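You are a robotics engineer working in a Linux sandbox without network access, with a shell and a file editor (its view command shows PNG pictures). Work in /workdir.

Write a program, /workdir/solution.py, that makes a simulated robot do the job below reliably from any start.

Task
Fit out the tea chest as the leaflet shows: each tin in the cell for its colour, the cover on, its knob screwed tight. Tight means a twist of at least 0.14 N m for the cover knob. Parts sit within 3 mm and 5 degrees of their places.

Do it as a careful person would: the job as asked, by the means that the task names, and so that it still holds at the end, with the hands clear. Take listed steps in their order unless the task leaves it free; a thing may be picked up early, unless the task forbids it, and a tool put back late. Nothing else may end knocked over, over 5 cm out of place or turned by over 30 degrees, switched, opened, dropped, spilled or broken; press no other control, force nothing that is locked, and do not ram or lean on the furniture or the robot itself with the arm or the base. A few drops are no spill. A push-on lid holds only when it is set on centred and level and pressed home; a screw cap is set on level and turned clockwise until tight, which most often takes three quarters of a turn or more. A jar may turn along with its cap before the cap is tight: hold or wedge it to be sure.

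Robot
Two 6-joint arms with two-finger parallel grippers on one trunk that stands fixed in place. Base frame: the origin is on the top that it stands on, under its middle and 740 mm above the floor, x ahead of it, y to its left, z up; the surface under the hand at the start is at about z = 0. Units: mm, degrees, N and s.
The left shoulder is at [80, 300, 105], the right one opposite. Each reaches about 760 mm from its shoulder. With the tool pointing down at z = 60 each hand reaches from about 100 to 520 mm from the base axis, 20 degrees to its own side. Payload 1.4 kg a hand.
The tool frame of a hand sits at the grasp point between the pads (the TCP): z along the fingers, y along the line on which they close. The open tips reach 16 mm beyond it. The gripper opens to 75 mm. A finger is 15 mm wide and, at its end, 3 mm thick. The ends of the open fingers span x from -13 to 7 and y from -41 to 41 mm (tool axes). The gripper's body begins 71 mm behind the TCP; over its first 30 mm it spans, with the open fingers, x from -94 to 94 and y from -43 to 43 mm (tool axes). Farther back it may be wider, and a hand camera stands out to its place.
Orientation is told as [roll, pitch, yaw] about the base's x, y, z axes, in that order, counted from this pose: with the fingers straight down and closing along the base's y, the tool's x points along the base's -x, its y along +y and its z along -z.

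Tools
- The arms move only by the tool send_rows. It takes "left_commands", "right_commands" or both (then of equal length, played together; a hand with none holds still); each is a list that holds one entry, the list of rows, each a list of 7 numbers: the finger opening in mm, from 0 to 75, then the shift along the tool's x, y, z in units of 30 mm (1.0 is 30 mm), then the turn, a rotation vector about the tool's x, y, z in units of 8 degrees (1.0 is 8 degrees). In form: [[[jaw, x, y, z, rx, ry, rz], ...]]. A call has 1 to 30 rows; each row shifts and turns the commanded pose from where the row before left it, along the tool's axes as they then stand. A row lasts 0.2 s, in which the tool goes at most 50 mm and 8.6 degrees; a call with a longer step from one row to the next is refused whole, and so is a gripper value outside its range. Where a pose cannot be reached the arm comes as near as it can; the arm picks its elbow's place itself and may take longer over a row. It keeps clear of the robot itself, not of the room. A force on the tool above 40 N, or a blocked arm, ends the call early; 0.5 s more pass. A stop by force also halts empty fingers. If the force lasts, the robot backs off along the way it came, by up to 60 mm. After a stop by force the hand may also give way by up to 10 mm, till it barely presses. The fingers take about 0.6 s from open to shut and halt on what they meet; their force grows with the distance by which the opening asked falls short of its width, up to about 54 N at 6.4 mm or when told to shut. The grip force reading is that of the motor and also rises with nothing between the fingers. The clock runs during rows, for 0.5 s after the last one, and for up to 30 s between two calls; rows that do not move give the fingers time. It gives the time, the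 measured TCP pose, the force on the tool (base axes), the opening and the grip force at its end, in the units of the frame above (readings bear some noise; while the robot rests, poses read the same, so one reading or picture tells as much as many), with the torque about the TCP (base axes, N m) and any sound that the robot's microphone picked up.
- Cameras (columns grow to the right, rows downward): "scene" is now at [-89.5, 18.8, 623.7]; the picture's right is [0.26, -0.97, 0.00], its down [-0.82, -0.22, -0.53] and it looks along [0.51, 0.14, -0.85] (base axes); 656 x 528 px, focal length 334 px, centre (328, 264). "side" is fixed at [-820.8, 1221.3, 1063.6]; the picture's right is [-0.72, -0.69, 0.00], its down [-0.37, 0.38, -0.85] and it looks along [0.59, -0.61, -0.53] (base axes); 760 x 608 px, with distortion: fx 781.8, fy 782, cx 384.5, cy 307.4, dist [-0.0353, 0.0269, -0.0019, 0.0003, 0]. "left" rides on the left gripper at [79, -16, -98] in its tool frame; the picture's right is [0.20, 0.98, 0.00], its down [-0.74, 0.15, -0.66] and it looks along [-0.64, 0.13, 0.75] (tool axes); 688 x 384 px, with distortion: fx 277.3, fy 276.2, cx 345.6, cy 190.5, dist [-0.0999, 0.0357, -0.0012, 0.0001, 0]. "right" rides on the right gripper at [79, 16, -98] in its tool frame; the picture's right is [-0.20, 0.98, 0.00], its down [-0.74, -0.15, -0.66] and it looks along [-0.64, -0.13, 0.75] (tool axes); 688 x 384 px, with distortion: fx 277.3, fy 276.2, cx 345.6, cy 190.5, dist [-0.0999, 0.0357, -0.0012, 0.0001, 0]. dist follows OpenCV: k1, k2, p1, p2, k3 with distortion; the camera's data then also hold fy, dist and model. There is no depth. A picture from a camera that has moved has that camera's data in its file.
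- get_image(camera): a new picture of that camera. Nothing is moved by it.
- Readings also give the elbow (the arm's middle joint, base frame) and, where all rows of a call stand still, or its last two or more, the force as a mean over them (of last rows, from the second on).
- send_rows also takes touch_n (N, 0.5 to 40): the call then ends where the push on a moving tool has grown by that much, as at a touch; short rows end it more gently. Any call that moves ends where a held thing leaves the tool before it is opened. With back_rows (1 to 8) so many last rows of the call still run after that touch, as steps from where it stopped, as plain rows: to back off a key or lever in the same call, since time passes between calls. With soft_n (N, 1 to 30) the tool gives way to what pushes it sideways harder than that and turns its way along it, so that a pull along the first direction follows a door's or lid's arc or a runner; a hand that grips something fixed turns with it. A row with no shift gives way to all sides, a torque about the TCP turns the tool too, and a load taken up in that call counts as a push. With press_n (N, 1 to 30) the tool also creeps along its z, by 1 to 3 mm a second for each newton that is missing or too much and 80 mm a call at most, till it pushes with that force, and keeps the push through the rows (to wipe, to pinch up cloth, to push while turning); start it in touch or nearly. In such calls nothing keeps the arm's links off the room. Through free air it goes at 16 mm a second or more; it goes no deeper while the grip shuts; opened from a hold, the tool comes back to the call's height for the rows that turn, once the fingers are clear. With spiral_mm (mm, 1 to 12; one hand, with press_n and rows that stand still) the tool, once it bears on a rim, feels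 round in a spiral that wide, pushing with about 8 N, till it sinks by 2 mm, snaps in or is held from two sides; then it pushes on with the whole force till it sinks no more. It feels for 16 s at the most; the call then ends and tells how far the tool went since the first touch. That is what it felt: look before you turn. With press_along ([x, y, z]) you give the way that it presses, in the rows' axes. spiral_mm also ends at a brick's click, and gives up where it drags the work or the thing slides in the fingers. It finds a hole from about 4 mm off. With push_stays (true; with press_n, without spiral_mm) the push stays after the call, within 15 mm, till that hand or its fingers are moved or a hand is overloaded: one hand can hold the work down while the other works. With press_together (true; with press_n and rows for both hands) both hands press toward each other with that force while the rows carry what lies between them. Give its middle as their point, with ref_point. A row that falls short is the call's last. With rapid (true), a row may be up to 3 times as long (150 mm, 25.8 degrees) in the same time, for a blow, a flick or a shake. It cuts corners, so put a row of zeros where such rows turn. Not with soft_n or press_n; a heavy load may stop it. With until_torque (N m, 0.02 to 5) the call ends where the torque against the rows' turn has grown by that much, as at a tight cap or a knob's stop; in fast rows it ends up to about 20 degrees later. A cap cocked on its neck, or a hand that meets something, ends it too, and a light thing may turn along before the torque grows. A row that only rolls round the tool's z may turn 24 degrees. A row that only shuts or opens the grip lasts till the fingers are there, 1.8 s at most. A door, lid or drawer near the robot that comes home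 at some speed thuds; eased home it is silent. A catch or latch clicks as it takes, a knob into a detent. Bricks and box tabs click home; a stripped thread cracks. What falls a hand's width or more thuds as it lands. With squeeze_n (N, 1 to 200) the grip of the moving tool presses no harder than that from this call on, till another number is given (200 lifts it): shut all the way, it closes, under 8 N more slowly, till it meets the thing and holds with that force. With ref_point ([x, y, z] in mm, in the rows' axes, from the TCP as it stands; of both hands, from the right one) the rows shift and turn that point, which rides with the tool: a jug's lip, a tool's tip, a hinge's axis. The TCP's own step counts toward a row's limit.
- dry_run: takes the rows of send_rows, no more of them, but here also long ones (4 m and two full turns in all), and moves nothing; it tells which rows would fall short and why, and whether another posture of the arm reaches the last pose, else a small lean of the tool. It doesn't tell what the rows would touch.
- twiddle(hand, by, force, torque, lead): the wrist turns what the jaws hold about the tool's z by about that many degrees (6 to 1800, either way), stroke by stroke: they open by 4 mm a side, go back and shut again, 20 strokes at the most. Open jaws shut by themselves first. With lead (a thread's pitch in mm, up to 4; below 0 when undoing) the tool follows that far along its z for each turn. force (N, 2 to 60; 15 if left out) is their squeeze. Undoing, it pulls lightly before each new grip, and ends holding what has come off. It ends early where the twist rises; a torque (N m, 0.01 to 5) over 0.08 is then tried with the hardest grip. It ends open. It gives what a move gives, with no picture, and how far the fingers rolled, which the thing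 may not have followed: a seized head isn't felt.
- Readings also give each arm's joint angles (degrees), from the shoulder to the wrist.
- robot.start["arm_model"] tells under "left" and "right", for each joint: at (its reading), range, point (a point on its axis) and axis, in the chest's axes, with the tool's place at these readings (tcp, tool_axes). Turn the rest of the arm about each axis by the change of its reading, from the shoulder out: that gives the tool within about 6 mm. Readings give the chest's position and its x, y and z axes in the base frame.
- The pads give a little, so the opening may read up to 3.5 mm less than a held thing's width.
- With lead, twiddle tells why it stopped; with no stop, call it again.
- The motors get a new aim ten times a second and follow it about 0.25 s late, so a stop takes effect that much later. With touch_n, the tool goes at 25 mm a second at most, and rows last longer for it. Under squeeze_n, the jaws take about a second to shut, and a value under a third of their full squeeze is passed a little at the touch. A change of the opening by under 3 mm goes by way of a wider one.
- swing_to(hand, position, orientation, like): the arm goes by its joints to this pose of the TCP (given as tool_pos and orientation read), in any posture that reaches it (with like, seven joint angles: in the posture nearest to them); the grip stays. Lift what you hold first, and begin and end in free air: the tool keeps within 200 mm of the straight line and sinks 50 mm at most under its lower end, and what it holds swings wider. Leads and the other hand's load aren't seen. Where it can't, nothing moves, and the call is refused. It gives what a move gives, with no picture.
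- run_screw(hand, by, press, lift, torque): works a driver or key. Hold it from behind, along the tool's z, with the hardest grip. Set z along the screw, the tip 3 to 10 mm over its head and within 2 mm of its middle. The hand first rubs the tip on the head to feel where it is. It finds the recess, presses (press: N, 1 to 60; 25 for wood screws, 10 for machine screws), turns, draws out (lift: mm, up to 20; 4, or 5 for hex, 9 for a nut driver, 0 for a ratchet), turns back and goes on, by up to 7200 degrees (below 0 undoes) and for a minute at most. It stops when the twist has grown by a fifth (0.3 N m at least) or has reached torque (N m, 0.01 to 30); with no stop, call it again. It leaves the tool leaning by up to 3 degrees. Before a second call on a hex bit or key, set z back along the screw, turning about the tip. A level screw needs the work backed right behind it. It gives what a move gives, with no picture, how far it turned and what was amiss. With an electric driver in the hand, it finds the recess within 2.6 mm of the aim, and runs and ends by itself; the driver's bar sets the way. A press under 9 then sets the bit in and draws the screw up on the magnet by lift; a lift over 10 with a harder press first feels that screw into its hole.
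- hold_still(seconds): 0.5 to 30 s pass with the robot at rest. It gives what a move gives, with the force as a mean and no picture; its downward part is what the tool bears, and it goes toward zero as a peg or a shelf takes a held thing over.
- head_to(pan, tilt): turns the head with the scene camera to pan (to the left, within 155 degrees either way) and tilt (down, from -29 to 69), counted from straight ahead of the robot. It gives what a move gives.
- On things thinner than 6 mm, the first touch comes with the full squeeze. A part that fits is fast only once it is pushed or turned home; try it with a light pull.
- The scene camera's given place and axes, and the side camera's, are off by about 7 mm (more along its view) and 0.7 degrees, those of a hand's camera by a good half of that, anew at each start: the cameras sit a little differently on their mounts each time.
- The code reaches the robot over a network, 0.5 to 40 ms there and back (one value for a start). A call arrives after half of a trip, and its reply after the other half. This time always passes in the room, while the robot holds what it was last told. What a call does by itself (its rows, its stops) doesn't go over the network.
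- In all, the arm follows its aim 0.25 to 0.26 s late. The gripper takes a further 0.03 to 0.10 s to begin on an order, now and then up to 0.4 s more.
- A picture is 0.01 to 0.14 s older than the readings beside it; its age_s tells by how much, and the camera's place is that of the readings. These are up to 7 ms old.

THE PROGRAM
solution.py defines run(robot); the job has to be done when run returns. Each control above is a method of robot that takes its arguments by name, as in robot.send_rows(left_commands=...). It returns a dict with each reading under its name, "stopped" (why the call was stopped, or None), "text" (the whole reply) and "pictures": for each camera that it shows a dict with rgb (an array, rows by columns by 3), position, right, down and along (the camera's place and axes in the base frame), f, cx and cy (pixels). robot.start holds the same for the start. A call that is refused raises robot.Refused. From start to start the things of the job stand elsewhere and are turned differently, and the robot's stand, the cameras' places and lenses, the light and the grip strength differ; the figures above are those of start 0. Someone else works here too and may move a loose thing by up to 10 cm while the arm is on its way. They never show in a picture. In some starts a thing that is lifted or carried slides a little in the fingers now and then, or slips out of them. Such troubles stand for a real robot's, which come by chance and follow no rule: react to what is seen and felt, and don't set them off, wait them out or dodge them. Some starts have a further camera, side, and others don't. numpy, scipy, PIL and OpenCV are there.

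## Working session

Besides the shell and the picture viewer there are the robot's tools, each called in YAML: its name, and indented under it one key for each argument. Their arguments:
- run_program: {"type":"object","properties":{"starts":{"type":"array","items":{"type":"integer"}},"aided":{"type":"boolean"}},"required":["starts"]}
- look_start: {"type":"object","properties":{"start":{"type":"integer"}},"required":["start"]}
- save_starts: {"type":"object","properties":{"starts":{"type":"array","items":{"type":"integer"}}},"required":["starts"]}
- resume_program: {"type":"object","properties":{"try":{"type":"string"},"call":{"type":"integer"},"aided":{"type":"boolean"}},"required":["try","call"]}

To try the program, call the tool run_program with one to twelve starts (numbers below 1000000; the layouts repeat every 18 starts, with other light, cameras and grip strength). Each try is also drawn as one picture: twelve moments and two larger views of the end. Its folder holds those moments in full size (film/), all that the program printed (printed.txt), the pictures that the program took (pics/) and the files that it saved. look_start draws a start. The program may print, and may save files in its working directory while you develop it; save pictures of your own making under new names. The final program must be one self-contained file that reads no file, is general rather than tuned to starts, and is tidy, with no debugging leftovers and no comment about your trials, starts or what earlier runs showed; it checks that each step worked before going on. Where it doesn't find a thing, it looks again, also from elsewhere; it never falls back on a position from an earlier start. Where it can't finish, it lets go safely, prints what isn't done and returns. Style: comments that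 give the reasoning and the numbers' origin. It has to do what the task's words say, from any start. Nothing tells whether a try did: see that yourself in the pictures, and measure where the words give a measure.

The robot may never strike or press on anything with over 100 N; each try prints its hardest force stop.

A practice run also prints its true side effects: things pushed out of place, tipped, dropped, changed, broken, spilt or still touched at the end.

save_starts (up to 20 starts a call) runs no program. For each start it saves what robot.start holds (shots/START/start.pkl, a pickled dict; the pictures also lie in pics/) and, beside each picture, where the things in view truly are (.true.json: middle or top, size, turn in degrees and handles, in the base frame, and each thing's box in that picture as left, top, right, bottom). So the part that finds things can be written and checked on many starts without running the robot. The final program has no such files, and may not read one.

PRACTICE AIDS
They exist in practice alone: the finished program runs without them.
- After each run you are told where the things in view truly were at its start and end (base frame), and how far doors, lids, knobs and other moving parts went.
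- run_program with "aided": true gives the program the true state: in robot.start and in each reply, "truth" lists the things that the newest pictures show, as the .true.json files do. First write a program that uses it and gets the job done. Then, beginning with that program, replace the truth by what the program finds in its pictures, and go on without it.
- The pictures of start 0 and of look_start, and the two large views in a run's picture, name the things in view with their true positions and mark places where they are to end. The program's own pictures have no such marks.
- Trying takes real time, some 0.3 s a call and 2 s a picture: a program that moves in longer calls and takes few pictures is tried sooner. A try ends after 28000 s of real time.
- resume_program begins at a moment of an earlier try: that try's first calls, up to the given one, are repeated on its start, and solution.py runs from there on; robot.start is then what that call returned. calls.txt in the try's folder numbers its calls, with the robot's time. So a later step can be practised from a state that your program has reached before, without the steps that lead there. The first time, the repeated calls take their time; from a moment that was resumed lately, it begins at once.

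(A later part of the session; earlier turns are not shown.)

run_program:
  starts: [38,22,43,27,28,30,31,32,34,35]
  aided: true

```text
start 38: the program ran to its end; ended at 1035 s after 597 calls; force stops 0; side effects: none; picture: runs/029_start38/film.png
truly, at the start (base frame, mm): long divider middle [478.0, -185.0, 27.0], turned -90.0 degrees; short divider middle [248.0, 115.0, 27.0], turned -90.0 degrees; short divider middle [293.0, 115.0, 27.0], turned -90.0 degrees; short divider middle [338.0, 115.0, 27.0], turned -90.0 degrees; breakfast tea tin middle [427.0, -544.0, 43.0], turned 105.0 degrees; ginger tea tin middle [215.0, -332.0, 43.0], turned -119.0 degrees; lemon tea tin middle [153.0, -605.0, 24.0], turned 88.0 degrees; mint tea tin middle [315.0, -571.0, 43.0], turned 118.0 degrees; jasmine tea tin middle [515.0, -482.0, 43.0], turned -5.0 degrees; earl grey tea tin middle [155.0, -512.0, 24.0], turned 89.0 degrees; berry tea tin middle [257.0, -413.0, 43.0], turned 38.0 degrees; assam tea tin middle [415.0, -453.0, 43.0], turned -27.0 degrees; chest cover middle [443.0, 107.0, 56.0], turned -90.0 degrees; cover knob middle [86.0, -91.0, 16.0], turned 54.0 degrees; sugar pot lid middle [255.0, 567.0, 15.0], turned -90.0 degrees; sugar pot middle [155.0, 567.0, 26.0], turned -125.0 degrees
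truly, at the end (base frame, mm): long divider middle [338.0, -184.0, 37.0], turned -90.0 degrees; short divider middle [338.0, -240.0, 37.0], turned 180.0 degrees; short divider middle [338.0, -184.0, 37.0], turned 180.0 degrees; short divider middle [338.0, -128.0, 37.0], turned 180.0 degrees; breakfast tea tin middle [365.0, -101.0, 53.0], turned -161.0 degrees; ginger tea tin middle [366.0, -157.0, 53.0], turned 9.0 degrees; lemon tea tin middle [368.0, -213.0, 53.0], turned -21.0 degrees; mint tea tin middle [366.0, -268.0, 53.0], turned -57.0 degrees; jasmine tea tin middle [309.0, -98.0, 53.0], turned 62.0 degrees; earl grey tea tin middle [313.0, -155.0, 53.0], turned -44.0 degrees; berry tea tin middle [310.0, -211.0, 53.0], turned 126.0 degrees; assam tea tin middle [309.0, -267.0, 53.0], turned -35.0 degrees; chest cover middle [338.0, -184.0, 66.0], turned -91.0 degrees; cover knob middle [338.0, -184.0, 117.0], turned 31.0 degrees; tea chest middle [338.0, -184.0, 33.0], turned -90.0 degrees; sugar pot middle [155.0, 567.0, 26.0], turned -125.0 degrees

start 22: the program ran to its end; ended at 1926 s after 1096 calls; force stops 0; side effects: none; picture: runs/029_start22/film.png
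truly, at the start (base frame, mm): long divider middle [478.0, 15.0, 27.0], turned -90.0 degrees; short divider middle [248.0, 315.0, 27.0], turned -90.0 degrees; short divider middle [293.0, 315.0, 27.0], turned -90.0 degrees; short divider middle [338.0, 315.0, 27.0], turned -90.0 degrees; breakfast tea tin middle [252.0, -454.0, 35.0], turned 116.0 degrees; ginger tea tin middle [248.0, -205.0, 43.0], turned -147.0 degrees; lemon tea tin middle [262.0, -359.0, 43.0], turned -37.0 degrees; mint tea tin middle [73.0, -116.0, 35.0], turned -175.0 degrees; jasmine tea tin middle [174.0, -160.0, 35.0], turned -28.0 degrees; earl grey tea tin middle [491.0, -151.0, 43.0], turned 75.0 degrees; berry tea tin middle [466.0, -349.0, 43.0], turned 16.0 degrees; assam tea tin middle [353.0, -267.0, 43.0], turned -106.0 degrees; chest cover middle [443.0, 307.0, 56.0], turned -90.0 degrees; cover knob middle [159.0, -116.0, 16.0], turned 15.0 degrees; prep board middle [363.0, 15.0, 11.0], turned -90.0 degrees; tea chest middle [338.0, 15.0, 33.0], turned -90.0 degrees
truly, at the end (base frame, mm): long divider middle [478.0, 15.0, 27.0], turned -90.0 degrees; short divider middle [248.0, 315.0, 27.0], turned -90.0 degrees; short divider middle [293.0, 315.0, 27.0], turned -90.0 degrees; short divider middle [338.0, 315.0, 27.0], turned -90.0 degrees; breakfast tea tin middle [252.0, -454.0, 35.0], turned 116.0 degrees; ginger tea tin middle [248.0, -205.0, 43.0], turned -147.0 degrees; lemon tea tin middle [262.0, -359.0, 43.0], turned -37.0 degrees; mint tea tin middle [73.0, -116.0, 35.0], turned -175.0 degrees; jasmine tea tin middle [174.0, -160.0, 35.0], turned -28.0 degrees; earl grey tea tin middle [491.0, -151.0, 43.0], turned 75.0 degrees; berry tea tin middle [466.0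, -349.0, 43.0], turned 16.0 degrees; assam tea tin middle [353.0, -267.0, 43.0], turned -106.0 degrees; chest cover middle [443.0, 307.0, 56.0], turned -90.0 degrees; cover knob middle [159.0, -116.0, 16.0], turned 15.0 degrees; tea chest middle [338.0, 15.0, 33.0], turned -90.0 degrees; prep board middle [363.0, 15.0, 11.0], turned -90.0 degrees

start 43: the program ran to its end; ended at 1088 s after 626 calls; force stops 0; side effects: none; picture: runs/029_start43/film.png
truly, at the start (base frame, mm): long divider middle [478.0, 15.0, 27.0], turned -90.0 degrees; short divider middle [248.0, 315.0, 27.0], turned -90.0 degrees; short divider middle [293.0, 315.0, 27.0], turned -90.0 degrees; short divider middle [338.0, 315.0, 27.0], turned -90.0 degrees; breakfast tea tin middle [353.0, -386.0, 43.0], turned 114.0 degrees; ginger tea tin middle [374.0, -164.0, 43.0], turned 45.0 degrees; lemon tea tin middle [299.0, -180.0, 43.0], turned 180.0 degrees; mint tea tin middle [454.0, -171.0, 43.0], turned 18.0 degrees; jasmine tea tin middle [454.0, -336.0, 43.0], turned -77.0 degrees; earl grey tea tin middle [179.0, -145.0, 39.0], turned 60.0 degrees; berry tea tin middle [65.0, -70.0, 35.0], turned 5.0 degrees; assam tea tin middle [138.0, -377.0, 35.0], turned 40.0 degrees; chest cover middle [443.0, 307.0, 56.0], turned -90.0 degrees; cover knob middle [115.0, 28.0, 16.0], turned -32.0 degrees; prep board middle [363.0, 15.0, 11.0], turned -90.0 degrees; tea chest middle [338.0, 15.0, 33.0], turned -90.0 degrees
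truly, at the end (base frame, mm): long divider middle [338.0, 15.0, 37.0], turned -90.0 degrees; short divider middle [338.0, 71.0, 37.0], turned 180.0 degrees; short divider middle [338.0, -41.0, 37.0], turned -180.0 degrees; short divider middle [338.0, 15.0, 37.0], turned -180.0 degrees; breakfast tea tin middle [367.0, 101.0, 53.0], turned -161.0 degrees; ginger tea tin middle [367.0, 44.0, 53.0], turned 101.0 degrees; lemon tea tin middle [366.0, -14.0, 53.0], turned -118.0 degrees; mint tea tin middle [368.0, -70.0, 53.0], turned 77.0 degrees; jasmine tea tin middle [311.0, 99.0, 53.0], turned -147.0 degrees; earl grey tea tin middle [310.0, 44.0, 53.0], turned 113.0 degrees; berry tea tin middle [312.0, -12.0, 53.0], turned 70.0 degrees; assam tea tin middle [312.0, -70.0, 53.0], turned 159.0 degrees; chest cover middle [338.0, 15.0, 66.0], turned -91.0 degrees; cover knob middle [338.0, 15.0, 117.0], turned -4.0 degrees; tea chest middle [338.0, 15.0, 33.0], turned -90.0 degrees; prep board middle [363.0, 15.0, 11.0], turned -90.0 degrees

start 27: the program ran to its end; ended at 1036 s after 619 calls; force stops 0; side effects: none; picture: runs/029_start27/film.png
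truly, at the start (base frame, mm): long divider middle [478.0, -85.0, 27.0], turned -90.0 degrees; short divider middle [248.0, 215.0, 27.0], turned -90.0 degrees; short divider middle [293.0, 215.0, 27.0], turned -90.0 degrees; short divider middle [338.0, 215.0, 27.0], turned -90.0 degrees; breakfast tea tin middle [368.0, -411.0, 43.0], turned 14.0 degrees; ginger tea tin middle [211.0, -111.0, 43.0], turned -103.0 degrees; lemon tea tin middle [244.0, -284.0, 43.0], turned 93.0 degrees; mint tea tin middle [340.0, -331.0, 43.0], turned -88.0 degrees; jasmine tea tin middle [260.0, -555.0, 35.0], turned 55.0 degrees; earl grey tea tin middle [448.0, -280.0, 43.0], turned -80.0 degrees; berry tea tin middle [231.0, -476.0, 43.0], turned -88.0 degrees; assam tea tin middle [127.0, -141.0, 35.0], turned -95.0 degrees; chest cover middle [462.0, 291.0, 56.0], turned 72.0 degrees; cover knob middle [251.0, 314.0, 24.0], turned 123.0 degrees; tea chest middle [338.0, -85.0, 33.0], turned -90.0 degrees; prep board middle [363.0, -85.0, 11.0], turned -90.0 degrees
truly, at the end (base frame, mm): long divider middle [338.0, -85.0, 37.0], turned -90.0 degrees; short divider middle [338.0, -30.0, 37.0], turned 0.0 degrees; short divider middle [338.0, -141.0, 37.0], turned -180.0 degrees; short divider middle [338.0, -86.0, 37.0], turned 0.0 degrees; breakfast tea tin middle [364.0, -3.0, 53.0], turned 109.0 degrees; ginger tea tin middle [367.0, -57.0, 53.0], turned -38.0 degrees; lemon tea tin middle [367.0, -114.0, 53.0], turned -163.0 degrees; mint tea tin middle [365.0, -170.0, 53.0], turned 74.0 degrees; jasmine tea tin middle [310.0, -3.0, 53.0], turned 136.0 degrees; earl grey tea tin middle [311.0, -58.0, 53.0], turned -115.0 degrees; berry tea tin middle [310.0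, -115.0, 53.0], turned 59.0 degrees; assam tea tin middle [308.0, -169.0, 53.0], turned -167.0 degrees; chest cover middle [338.0, -86.0, 66.0], turned 89.0 degrees; cover knob middle [338.0, -86.0, 117.0], turned 15.0 degrees; tea chest middle [338.0, -85.0, 33.0], turned -90.0 degrees; prep board middle [363.0, -85.0, 11.0], turned -90.0 degrees

start 28: the program ran to its end; ended at 1026 s after 592 calls; force stops 0; side effects: none; picture: runs/029_start28/film.png
truly, at the start (base frame, mm): long divider middle [478.0, 15.0, 27.0], turned -90.0 degrees; short divider middle [248.0, 315.0, 27.0], turned -90.0 degrees; short divider middle [293.0, 315.0, 27.0], turned -90.0 degrees; short divider middle [338.0, 315.0, 27.0], turned -90.0 degrees; breakfast tea tin middle [306.0, -356.0, 43.0], turned -157.0 degrees; ginger tea tin middle [356.0, -274.0, 43.0], turned 51.0 degrees; lemon tea tin middle [550.0, -278.0, 39.0], turned -61.0 degrees; mint tea tin middle [384.0, -493.0, 35.0], turned -85.0 degrees; jasmine tea tin middle [478.0, -195.0, 43.0], turned -142.0 degrees; earl grey tea tin middle [470.0, -280.0, 43.0], turned 8.0 degrees; berry tea tin middle [131.0, -67.0, 35.0], turned -58.0 degrees; assam tea tin middle [428.0, -345.0, 43.0], turned 1.0 degrees; chest cover middle [443.0, 307.0, 56.0], turned -90.0 degrees; cover knob middle [191.0, 229.0, 16.0], turned 148.0 degrees; prep board middle [363.0, 15.0, 11.0], turned -90.0 degrees; tea chest middle [338.0, 15.0, 33.0], turned -90.0 degrees
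truly, at the end (base frame, mm): long divider middle [338.0, 15.0, 37.0], turned -90.0 degrees; short divider middle [337.0, 15.0, 37.0], turned 180.0 degrees; short divider middle [337.0, 71.0, 37.0], turned -180.0 degrees; short divider middle [337.0, -41.0, 37.0], turned 180.0 degrees; breakfast tea tin middle [367.0, 100.0, 53.0], turned -135.0 degrees; ginger tea tin middle [367.0, 44.0, 53.0], turned -132.0 degrees; lemon tea tin middle [368.0, -11.0, 53.0], turned 0.0 degrees; mint tea tin middle [365.0, -69.0, 53.0], turned -15.0 degrees; jasmine tea tin middle [312.0, 100.0, 53.0], turned -87.0 degrees; earl grey tea tin middle [309.0, 43.0, 53.0], turned 13.0 degrees; berry tea tin middle [308.0, -11.0, 53.0], turned -23.0 degrees; assam tea tin middle [311.0, -69.0, 53.0], turned -35.0 degrees; chest cover middle [338.0, 15.0, 66.0], turned -91.0 degrees; cover knob middle [338.0, 15.0, 117.0], turned 84.0 degrees; tea chest middle [338.0, 15.0, 33.0], turned -90.0 degrees; prep board middle [363.0, 15.0, 11.0], turned -90.0 degrees

start 30: the program ran to its end; ended at 1064 s after 595 calls; force stops 0; side effects: none; picture: runs/029_start30/film.png
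truly, at the start (base frame, mm): long divider middle [478.0, 65.0, 27.0], turned -90.0 degrees; short divider middle [248.0, 365.0, 27.0], turned -90.0 degrees; short divider middle [293.0, 365.0, 27.0], turned -90.0 degrees; short divider middle [338.0, 365.0, 27.0], turned -90.0 degrees; breakfast tea tin middle [435.0, -279.0, 43.0], turned -1.0 degrees; ginger tea tin middle [269.0, -341.0, 43.0], turned 85.0 degrees; lemon tea tin middle [571.0, -242.0, 35.0], turned 4.0 degrees; mint tea tin middle [244.0, -254.0, 43.0], turned -50.0 degrees; jasmine tea tin middle [452.0, -426.0, 35.0], turned -120.0 degrees; earl grey tea tin middle [480.0, -92.0, 43.0], turned 13.0 degrees; berry tea tin middle [353.0, -329.0, 43.0], turned 143.0 degrees; assam tea tin middle [404.0, -133.0, 43.0], turned 117.0 degrees; chest cover middle [443.0, 357.0, 56.0], turned -90.0 degrees; cover knob middle [131.0, 3.0, 16.0], turned -151.0 degrees; prep board middle [363.0, 65.0, 11.0], turned -90.0 degrees; tea chest middle [338.0, 65.0, 33.0], turned -90.0 degrees
truly, at the end (base frame, mm): long divider middle [339.0, 65.0, 37.0], turned -90.0 degrees; short divider middle [338.0, 65.0, 37.0], turned -180.0 degrees; short divider middle [338.0, 121.0, 37.0], turned -180.0 degrees; short divider middle [338.0, 9.0, 37.0], turned 180.0 degrees; breakfast tea tin middle [367.0, 150.0, 53.0], turned 72.0 degrees; ginger tea tin middle [368.0, 95.0, 53.0], turned 110.0 degrees; lemon tea tin middle [365.0, 39.0, 53.0], turned 46.0 degrees; mint tea tin middle [366.0, -18.0, 53.0], turned 128.0 degrees; jasmine tea tin middle [311.0, 151.0, 53.0], turned 0.0 degrees; earl grey tea tin middle [310.0, 93.0, 53.0], turned 42.0 degrees; berry tea tin middle [312.0, 37.0, 53.0], turned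 -55.0 degrees; assam tea tin middle [310.0, -19.0, 53.0], turned -138.0 degrees; chest cover middle [338.0, 65.0, 66.0], turned -91.0 degrees; cover knob middle [338.0, 65.0, 117.0], turned -148.0 degrees; tea chest middle [338.0, 65.0, 33.0], turned -90.0 degrees; prep board middle [363.0, 65.0, 11.0], turned -90.0 degrees

start 31: the program ran to its end; ended at 1082 s after 611 calls; force stops 0; side effects: none; picture: runs/029_start31/film.png
truly, at the start (base frame, mm): long divider middle [478.0, 115.0, 27.0], turned -90.0 degrees; short divider middle [248.0, 415.0, 27.0], turned -90.0 degrees; short divider middle [293.0, 415.0, 27.0], turned -90.0 degrees; short divider middle [338.0, 415.0, 27.0], turned -90.0 degrees; breakfast tea tin middle [135.0, -193.0, 35.0], turned 17.0 degrees; ginger tea tin middle [110.0, 88.0, 35.0], turned -83.0 degrees; lemon tea tin middle [465.0, -216.0, 43.0], turned 75.0 degrees; mint tea tin middle [482.0, -59.0, 43.0], turned 134.0 degrees; jasmine tea tin middle [180.0, -24.0, 39.0], turned 177.0 degrees; earl grey tea tin middle [102.0, -1.0, 35.0], turned 3.0 degrees; berry tea tin middle [548.0, -141.0, 39.0], turned 54.0 degrees; assam tea tin middle [429.0, -141.0, 43.0], turned 170.0 degrees; chest cover middle [514.0, 479.0, 55.0], turned 43.0 degrees; cover knob middle [174.0, 60.0, 16.0], turned -8.0 degrees; sugar pot middle [155.0, 867.0, 26.0], turned -125.0 degrees; sugar pot lid middle [255.0, 867.0, 15.0], turned -90.0 degrees
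truly, at the end (base frame, mm): long divider middle [338.0, 115.0, 37.0], turned -90.0 degrees; short divider middle [338.0, 59.0, 37.0], turned 180.0 degrees; short divider middle [338.0, 116.0, 37.0], turned 180.0 degrees; short divider middle [338.0, 171.0, 37.0], turned -180.0 degrees; breakfast tea tin middle [366.0, 200.0, 53.0], turned 92.0 degrees; ginger tea tin middle [365.0, 142.0, 53.0], turned -58.0 degrees; lemon tea tin middle [367.0, 87.0, 53.0], turned 180.0 degrees; mint tea tin middle [365.0, 30.0, 53.0], turned 162.0 degrees; jasmine tea tin middle [310.0, 199.0, 53.0], turned 166.0 degrees; earl grey tea tin middle [311.0, 144.0, 53.0], turned -160.0 degrees; berry tea tin middle [311.0, 90.0, 53.0], turned 65.0 degrees; assam tea tin middle [310.0, 30.0, 53.0], turned -88.0 degrees; chest cover middle [338.0, 115.0, 66.0], turned -91.0 degrees; cover knob middle [338.0, 115.0, 117.0], turned 28.0 degrees; tea chest middle [338.0, 115.0, 33.0], turned -90.0 degrees; prep board middle [363.0, 115.0, 11.0], turned -90.0 degrees

start 32: the program ran to its end; ended at 982 s after 587 calls; force stops 0; side effects: none; picture: runs/029_start32/film.png
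truly, at the start (base frame, mm): long divider middle [478.0, 15.0, 27.0], turned -90.0 degrees; short divider middle [248.0, 315.0, 27.0], turned -90.0 degrees; short divider middle [293.0, 315.0, 27.0], turned -90.0 degrees; short divider middle [338.0, 315.0, 27.0], turned -90.0 degrees; breakfast tea tin middle [329.0, -492.0, 35.0], turned 65.0 degrees; ginger tea tin middle [183.0, -285.0, 39.0], turned -166.0 degrees; lemon tea tin middle [543.0, -273.0, 39.0], turned -152.0 degrees; mint tea tin middle [270.0, -303.0, 43.0], turned 112.0 degrees; jasmine tea tin middle [365.0, -241.0, 43.0], turned 116.0 degrees; earl grey tea tin middle [451.0, -346.0, 43.0], turned 18.0 degrees; berry tea tin middle [278.0, -210.0, 43.0], turned -9.0 degrees; assam tea tin middle [163.0, -177.0, 35.0], turned -180.0 degrees; chest cover middle [468.0, 403.0, 56.0], turned 108.0 degrees; cover knob middle [238.0, 218.0, 24.0], turned 115.0 degrees; prep board middle [363.0, 15.0, 11.0], turned -90.0 degrees; tea chest middle [338.0, 15.0, 33.0], turned -90.0 degrees
truly, at the end (base frame, mm): long divider middle [338.0, 15.0, 37.0], turned -90.0 degrees; short divider middle [337.0, -41.0, 37.0], turned 0.0 degrees; short divider middle [338.0, 15.0, 37.0], turned 180.0 degrees; short divider middle [338.0, 71.0, 37.0], turned 180.0 degrees; breakfast tea tin middle [367.0, 101.0, 53.0], turned 138.0 degrees; ginger tea tin middle [366.0, 45.0, 53.0], turned 145.0 degrees; lemon tea tin middle [367.0, -14.0, 53.0], turned -103.0 degrees; mint tea tin middle [366.0, -68.0, 53.0], turned 171.0 degrees; jasmine tea tin middle [310.0, 101.0, 53.0], turned 145.0 degrees; earl grey tea tin middle [311.0, 46.0, 53.0], turned 63.0 degrees; berry tea tin middle [310.0, -13.0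, 53.0], turned 18.0 degrees; assam tea tin middle [309.0, -69.0, 53.0], turned 131.0 degrees; chest cover middle [338.0, 15.0, 66.0], turned 89.0 degrees; cover knob middle [338.0, 15.0, 117.0], turned 46.0 degrees; tea chest middle [338.0, 15.0, 33.0], turned -90.0 degrees; prep board middle [363.0, 15.0, 11.0], turned -90.0 degrees

start 34: the program ran to its end; ended at 1170 s after 664 calls; force stops 0; side effects: none; picture: runs/029_start34/film.png
truly, at the start (base frame, mm): long divider middle [478.0, 115.0, 27.0], turned -90.0 degrees; short divider middle [248.0, 415.0, 27.0], turned -90.0 degrees; short divider middle [293.0, 415.0, 27.0], turned -90.0 degrees; short divider middle [338.0, 415.0, 27.0], turned -90.0 degrees; breakfast tea tin middle [243.0, -367.0, 35.0], turned -14.0 degrees; ginger tea tin middle [91.0, -100.0, 35.0], turned 4.0 degrees; lemon tea tin middle [357.0, -150.0, 43.0], turned 20.0 degrees; mint tea tin middle [185.0, -125.0, 40.0], turned -101.0 degrees; jasmine tea tin middle [379.0, -265.0, 43.0], turned -89.0 degrees; earl grey tea tin middle [261.0, -241.0, 43.0], turned -46.0 degrees; berry tea tin middle [150.0, -4.0, 24.0], turned 84.0 degrees; assam tea tin middle [341.0, -379.0, 35.0], turned -171.0 degrees; chest cover middle [502.0, 444.0, 56.0], turned 161.0 degrees; cover knob middle [75.0, 143.0, 16.0], turned 21.0 degrees; sugar pot lid middle [255.0, 867.0, 15.0], turned -90.0 degrees; tea chest middle [338.0, 115.0, 33.0], turned -90.0 degrees
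truly, at the end (base frame, mm): long divider middle [338.0, 116.0, 37.0], turned -90.0 degrees; short divider middle [338.0, 171.0, 37.0], turned 180.0 degrees; short divider middle [338.0, 115.0, 37.0], turned -180.0 degrees; short divider middle [338.0, 59.0, 37.0], turned 0.0 degrees; breakfast tea tin middle [367.0, 201.0, 53.0], turned -7.0 degrees; ginger tea tin middle [367.0, 143.0, 53.0], turned -144.0 degrees; lemon tea tin middle [365.0, 87.0, 53.0], turned -179.0 degrees; mint tea tin middle [365.0, 32.0, 53.0], turned -172.0 degrees; jasmine tea tin middle [312.0, 202.0, 53.0], turned 6.0 degrees; earl grey tea tin middle [311.0, 145.0, 53.0], turned 9.0 degrees; berry tea tin middle [309.0, 86.0, 53.0], turned 168.0 degrees; assam tea tin middle [309.0, 30.0, 53.0], turned -32.0 degrees; chest cover middle [338.0, 116.0, 66.0], turned 89.0 degrees; cover knob middle [338.0, 116.0, 117.0], turned 32.0 degrees; tea chest middle [338.0, 116.0, 33.0], turned -90.0 degrees; prep board middle [363.0, 115.0, 11.0], turned -90.0 degrees

start 35: the program ran to its end; ended at 1054 s after 594 calls; force stops 0; side effects: none; picture: runs/029_start35/film.png
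truly, at the start (base frame, mm): long divider middle [478.0, 15.0, 27.0], turned -90.0 degrees; short divider middle [248.0, 315.0, 27.0], turned -90.0 degrees; short divider middle [293.0, 315.0, 27.0], turned -90.0 degrees; short divider middle [338.0, 315.0, 27.0], turned -90.0 degrees; breakfast tea tin middle [177.0, -313.0, 39.0], turned -112.0 degrees; ginger tea tin middle [266.0, -327.0, 43.0], turned 31.0 degrees; lemon tea tin middle [347.0, -356.0, 43.0], turned -157.0 degrees; mint tea tin middle [332.0, -480.0, 35.0], turned -134.0 degrees; jasmine tea tin middle [128.0, -89.0, 35.0], turned -46.0 degrees; earl grey tea tin middle [440.0, -200.0, 43.0], turned -95.0 degrees; berry tea tin middle [213.0, -438.0, 39.0], turned 82.0 degrees; assam tea tin middle [482.0, -277.0, 43.0], turned 177.0 degrees; chest cover middle [500.0, 340.0, 56.0], turned -177.0 degrees; cover knob middle [414.0, 211.0, 24.0], turned 64.0 degrees; prep board middle [363.0, 15.0, 11.0], turned -90.0 degrees; tea chest middle [338.0, 15.0, 33.0], turned -90.0 degrees
truly, at the end (base frame, mm): long divider middle [338.0, 15.0, 37.0], turned -90.0 degrees; short divider middle [338.0, -41.0, 37.0], turned -180.0 degrees; short divider middle [337.0, 15.0, 37.0], turned -180.0 degrees; short divider middle [338.0, 71.0, 37.0], turned 180.0 degrees; breakfast tea tin middle [367.0, 100.0, 53.0], turned 111.0 degrees; ginger tea tin middle [366.0, 44.0, 53.0], turned 130.0 degrees; lemon tea tin middle [366.0, -13.0, 53.0], turned 38.0 degrees; mint tea tin middle [365.0, -69.0, 53.0], turned 105.0 degrees; jasmine tea tin middle [310.0, 100.0, 53.0], turned 142.0 degrees; earl grey tea tin middle [310.0, 43.0, 53.0], turned 8.0 degrees; berry tea tin middle [309.0, -14.0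, 53.0], turned -57.0 degrees; assam tea tin middle [310.0, -68.0, 53.0], turned -40.0 degrees; chest cover middle [338.0, 15.0, 66.0], turned 89.0 degrees; cover knob middle [338.0, 15.0, 117.0], turned 31.0 degrees; tea chest middle [338.0, 15.0, 33.0], turned -90.0 degrees; prep board middle [363.0, 15.0, 11.0], turned -90.0 degrees
```

```bash
cd /workdir; W=130 H=10 ./sm 029
```

```text
== 029_start22: [114 203] cal real
[130 254] SETBACK the long divider doesn't sit in the fingers as it did [([338, 50, 97], -90, 5)]
[133 256] SETBACK no hold brings the long divider to its place [([338, 50, 141], -90, 5)]
[135 258] SETBACK no hold brings the long divider to its place [([338, 50, 141], -90, 5)]
[277 492] SETBACK the long divider isn't where it was expected [([478, 15, 27], -90, 0)]
[416 748] SETBACK the long divider isn't where it was expected [([478, 15, 27], -90, 0)]
[555 997] SETBACK the long divider isn't where it was expected [([478, 15, 27], -90, 0)]
[696 1235] SETBACK the long divider isn't where it was expected [([478, 15, 27], -90, 0)]
[828 1468] SETBACK the long divider isn't where it was expected [([478, 15, 27], -90, 0)]
[957 1684] SETBACK the long divider isn't where it was expected [([478, 15, 27], -90, 0)]
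[1095 1923] SETBACK the long divider isn't where it was expected [([478, 15, 27], -90, 0)]
== 029_start27: [618 1033] knob real
== 029_start28: [591 1024] knob real
== 029_start30: [594 1061] knob real
[468 777] TRUTH moved chest cover [443, 357, 56] [459, 383, 56] -90 0
[470 779] SETBACK the cover isn't where it was expected [([459, 383, 56], -90, 0)]
== 029_start31: [610 1079] knob real
[268 452] SETBACK the breakfast tin lies otherwise than it seemed [([135, -193, 35], 17, 0)]
[452 749] confirm berry tin False [0. 0. 0. 0. 0. 0.]
== 029_start32: [586 980] knob real
[269 413] TRUTH moved mint tea tin [270, -303, 43] [270, -365, 43] 120 0
[278 428] SETBACK the mint tin isn't where it was expected [([182, -285, 39], -167, 13)]
== 029_start34: [663 1167] knob real
[224 373] SETBACK the fingers don't get round the short divider 3 [([338, 171, 37], -180, 0), ([338, 115, 37], -180, 0), ([338, 41
[260 422] TRUTH moved breakfast tea tin [243, -367, 35] [195, -353, 35] -16 0
[261 432] TRUTH moved breakfast tea tin [195, -353, 35] [190, -351, 35] -16 0
[263 433] SETBACK the breakfast tin isn't where it was expected [([190, -351, 35], -16, 0)]
== 029_start35: [593 1051] knob real
== 029_start38: [596 1034] knob real
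== 029_start43: [625 1086] knob real
[323 549] TRUTH moved lemon tea tin [299, -180, 43] [278, -256, 43] 171 0
[325 551] SETBACK the lemon tin isn't where it was expected [([278, -256, 43], 171, 0)]
```

```bash
cd /workdir && ls && wc -l src/* && ./lg 029_start22 | head -150
```

```text
build.py
ed.py
lg
pics
pv
runs
shots
sm
solution.py
src
start0
tmp
    17 src/00_head.py
   136 src/10_geometry.py
    96 src/20_kinematics.py
   385 src/30_vision.py
   381 src/40_things.py
    51 src/42_hand.py
   143 src/45_dev.py
   387 src/50_arm.py
   328 src/60_bench.py
   260 src/70_handling.py
   334 src/80_job.py
  2518 total
[5 6] chest [337.74 5.74 8.96] 0.9035252 1.0
[37 59] calibrated right [-0.19 0.11 0.34 1.48 0.22 -4.38 6.03 -4.56 -1.02 0.26 -0.74 -0.08 2.88 2.31 2.36 0.25 0.02 0.05 0.05 0.05 0.23 0.85] misses [1.14 0.45 1.09 0.54 0.49 0.55 0.91 0.55 0.81 0.47
[68 110] calibrated left [0.4 0.9 -0.26 -2.73 1.17 0.88 -10.05 -9.11 -0.53 -0.09 -1.45 -0.19 0.81 -1.18 -6.57 -0.12 -0.08 -0.29 0.03 0.04 0.14 1.08] misses [0.46 0.41 1.23 0.61 0.93 0.97 1.02 0.92 1.2
[108 169] spot long divider ('0.85', ([478., 5., 27.]), ([0., 0., 1.]))
[108 169] spot short divider 1 ('0.80', ([294., 305., 27.]), ([-0., 0., 1.]))
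[108 169] spot short divider 2 ('0.72', ([339., 302., 27.]), ([0.01, 0 , 1.]))
[108 169] spot short divider 3 ('0.64', ([251., 302., 27.]), ([0 , 0.02, 1.]))
[114 203] spot short divider 3 ('0.74', ([249., 305., 27.]), ([-0.01, 0.01, 1.]))
[114 203] spot breakfast tin ('0.78', ([249., -463., 34.]), ([0., 0., 1.]))
[114 203] spot ginger tin ('0.83', ([247., -214., 42.]), ([0., 0., 1.]))
[114 203] spot lemon tin ('0.87', ([260., -368., 43.]), ([0.01, 0 , 1.]))
[114 203] spot mint tin ('0.85', ([73., -122., 35.]), ([-0.01, -0.01, 1.]))
[114 203] spot earl grey tin ('0.75', ([490., -161., 43.]), ([-0.01, -0 , 1.]))
[114 203] spot berry tin ('0.76', ([463., -358., 43.]), ([0., -0., 1.]))
[114 203] spot cover ('0.83', ([444., 298., 7.]), ([0., 0., 1.]))
[114 203] spot jasmine tin ('0.83', ([174., -168., 35.]), ([-0 , 0.01, 1.]))
[114 203] spot assam tin ('0.83', ([351., -276., 43.]), ([-0., 0., 1.]))
[114 203] spot knob ('0.92', ([158., -124., 16.]), ([0., 0., 1.]))
[114 203] CHECKPOINT cal real 597 cpu 118 mem 378
[114 203] plan long divider 11 5.8 right home tilt 20 [93 0 19.] [26 42 64 63 72 -58.] [37 13 105 48 74 -47.]
[118 238] refit long divider [24 -0.7 0 -0.1 0.6 0.1] 92 merit 0.93 share 0.93 exposed 0.77 lines 0 [0.72 0.85 0.83 0.82 0.83 0.86 0.81 0.93 0.89]
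[121 242] refit long divider [0.6 0.3 -0.2 -0.2 -0.2 -0.2] 78 merit 0.92 share 0.92 exposed 0.66 lines 0 [0.94 0.8 0.92 0.92 0.92 0.94 0.96 0.96 0.95]
[123 245] settled 1 [-0.86 -0.28 -2.04] [-0.11 0.23 0.05]
[124 246] at hold [-0.2 -0.1 0.2 -0.2 -0.1 0.1] 19.0
[125 248] gripped 3.1 [0.2 0.2 1.2 0 0.1 0.]
[126 249] CHECKPOINT held long divider real 636 cpu 121 mem 378
[130 254] load long divider [-7.07 -0.49 3.1 -0.09 -3.31 -0.26] 9 0.41 [1.69 0.32 2.08 0.26 1.33 0.17] w 3.1
[131 256] CHECKPOINT recover real 644 cpu 122 mem 378
[133 256] load long divider [-24.45 -0.15 1.55 -0.01 -0.23 -0.07] 8 0.73 [2.88 0.37 7.96 0.29 4.31 0.19] w 3.1
[133 256] plan long divider 1 inf
[133 256] SETBACK no hold brings the long divider to its place [([338.0, 50.0, 141.0], -90.0, 5)]
[133 256] CHECKPOINT recover real 647 cpu 122 mem 378
[135 258] load long divider [-0.17 0.01 -0.1 0 0.08 0.01] 8 0.73 [1.76 0.33 2.2 0.29 1.43 0.17] w 3.1
[135 258] plan long divider 1 inf
[135 258] SETBACK no hold brings the long divider to its place [([338.0, 50.0, 141.0], -90.0, 5)]
[135 258] CHECKPOINT recover real 650 cpu 123 mem 378
[137 262] settled 0 [0.27 0.38 0.26] [0.06 -0.25 0.06]
[151 285] spot long divider ('0.05', ([329., -416., 27.]), ([0., 0., 1.]))
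[161 298] spot long divider ('0.23', ([199., -355., 27.]), ([0., 0., 1.]))
[168 312] spot long divider ('0.18', ([200., -302., 27.]), ([-0., -0., 1.]))
[207 369] spot long divider ('0.17', ([239., -83., 27.]), ([-0 , 0.01, 1.]))
[248 440] spot long divider ('0.13', ([308., 254., 27.]), ([-0., -0., 1.]))
[277 492] SETBACK the long divider isn't where it was expected [([478.0, 15.0, 27.0], -90.0, 0)]
[277 492] CHECKPOINT recover real 891 cpu 169 mem 378
[286 510] spot long divider ('0.08', ([262., 269., 27.]), ([0., -0., 1.]))
[297 526] spot long divider ('0.17', ([354., 282., 27.]), ([-0., -0., 1.]))
[337 590] spot long divider ('0.08', ([355., 281., 27.]), ([-0 , -0.01, 1.]))
[378 672] spot long divider ('0.29', ([347., 248., 27.]), ([-0., -0., 1.]))
[384 689] spot long divider ('0.21', ([352., 250., 27.]), ([-0., 0., 1.]))
[416 748] SETBACK the long divider isn't where it was expected [([478.0, 15.0, 27.0], -90.0, 0)]
[416 748] CHECKPOINT recover real 1219 cpu 228 mem 378
[425 765] spot long divider ('0.23', ([358., 265., 27.]), ([-0.01, 0.01, 1.]))
[431 773] spot long divider ('0.03', ([357., 325., 27.]), ([-0.01, -0.01, 1.]))
[442 789] spot long divider ('0.08', ([357., 278., 27.]), ([-0.02, -0 , 1.]))
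[483 857] spot long divider ('0.10', ([201., -320., 27.]), ([0.01, 0 , 1.]))
[523 928] spot long divider ('0.09', ([355., 323., 27.]), ([-0.01, -0 , 1.]))
[555 997] SETBACK the long divider isn't where it was expected [([478.0, 15.0, 27.0], -90.0, 0)]
[555 997] CHECKPOINT recover real 1489 cpu 282 mem 378
[564 1013] spot long divider ('0.03', ([359., 284., 27.]), ([-0.01, -0.01, 1.]))
[575 1031] spot long divider ('0.07', ([355., 282., 27.]), ([-0.01, -0.01, 1.]))
[618 1104] spot long divider ('0.00', ([202., -420., 27.]), ([0., 0., 1.]))
[658 1170] spot long divider ('0.22', ([351., 275., 27.]), ([-0., -0., 1.]))
[664 1181] spot long divider ('0.22', ([350., 273., 27.]), ([0., 0., 1.]))
[696 1235] SETBACK the long divider isn't where it was expected [([478.0, 15.0, 27.0], -90.0, 0)]
[696 1235] CHECKPOINT recover real 1695 cpu 325 mem 378
[706 1253] spot long divider ('0.12', ([522., -294., 27.]), ([-0., 0., 1.]))
[716 1265] spot long divider ('0.05', ([355., 262., 27.]), ([-0., 0., 1.]))
[757 1344] spot long divider ('0.06', ([353., 288., 27.]), ([0., -0., 1.]))
[797 1409] spot long divider ('0.04', ([351., 259., 27.]), ([0., 0., 1.]))
[828 1468] SETBACK the long divider isn't where it was expected [([478.0, 15.0, 27.0], -90.0, 0)]
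[828 1468] CHECKPOINT recover real 1909 cpu 374 mem 378
[837 1484] spot long divider ('0.00', ([514., -421., 27.]), ([0., 0., 1.]))
[848 1502] spot long divider ('0.17', ([354., 281., 27.]), ([-0 , -0.01, 1.]))
[888 1562] spot long divider ('0.02', ([352., 281., 27.]), ([-0.01, -0 , 1.]))
[927 1627] spot long divider ('0.09', ([349., 246., 27.]), ([-0.01, 0 , 1.]))
[957 1684] SETBACK the long divider isn't where it was expected [([478.0, 15.0, 27.0], -90.0, 0)]
[957 1684] CHECKPOINT recover real 2076 cpu 418 mem 378
[966 1702] spot long divider ('0.21', ([360., 287., 27.]), ([-0.01, -0 , 1.]))
[972 1711] spot long divider ('0.28', ([361., 284., 27.]), ([-0., 0., 1.]))
[983 1728] spot long divider ('0.11', ([361., 284., 27.]), ([-0., 0., 1.]))
[1022 1789] spot long divider ('0.18', ([362., 285., 27.]), ([-0., 0., 1.]))
[1064 1868] spot long divider ('0.20', ([361., 285., 27.]), ([-0.01, 0 , 1.]))
[1095 1923] SETBACK the long divider isn't where it was expected [([478.0, 15.0, 27.0], -90.0, 0)]
[1095 1923] NOT DONE the long divider isn't where it was expected
[1096 1926] END real 2265 cpu 472
```

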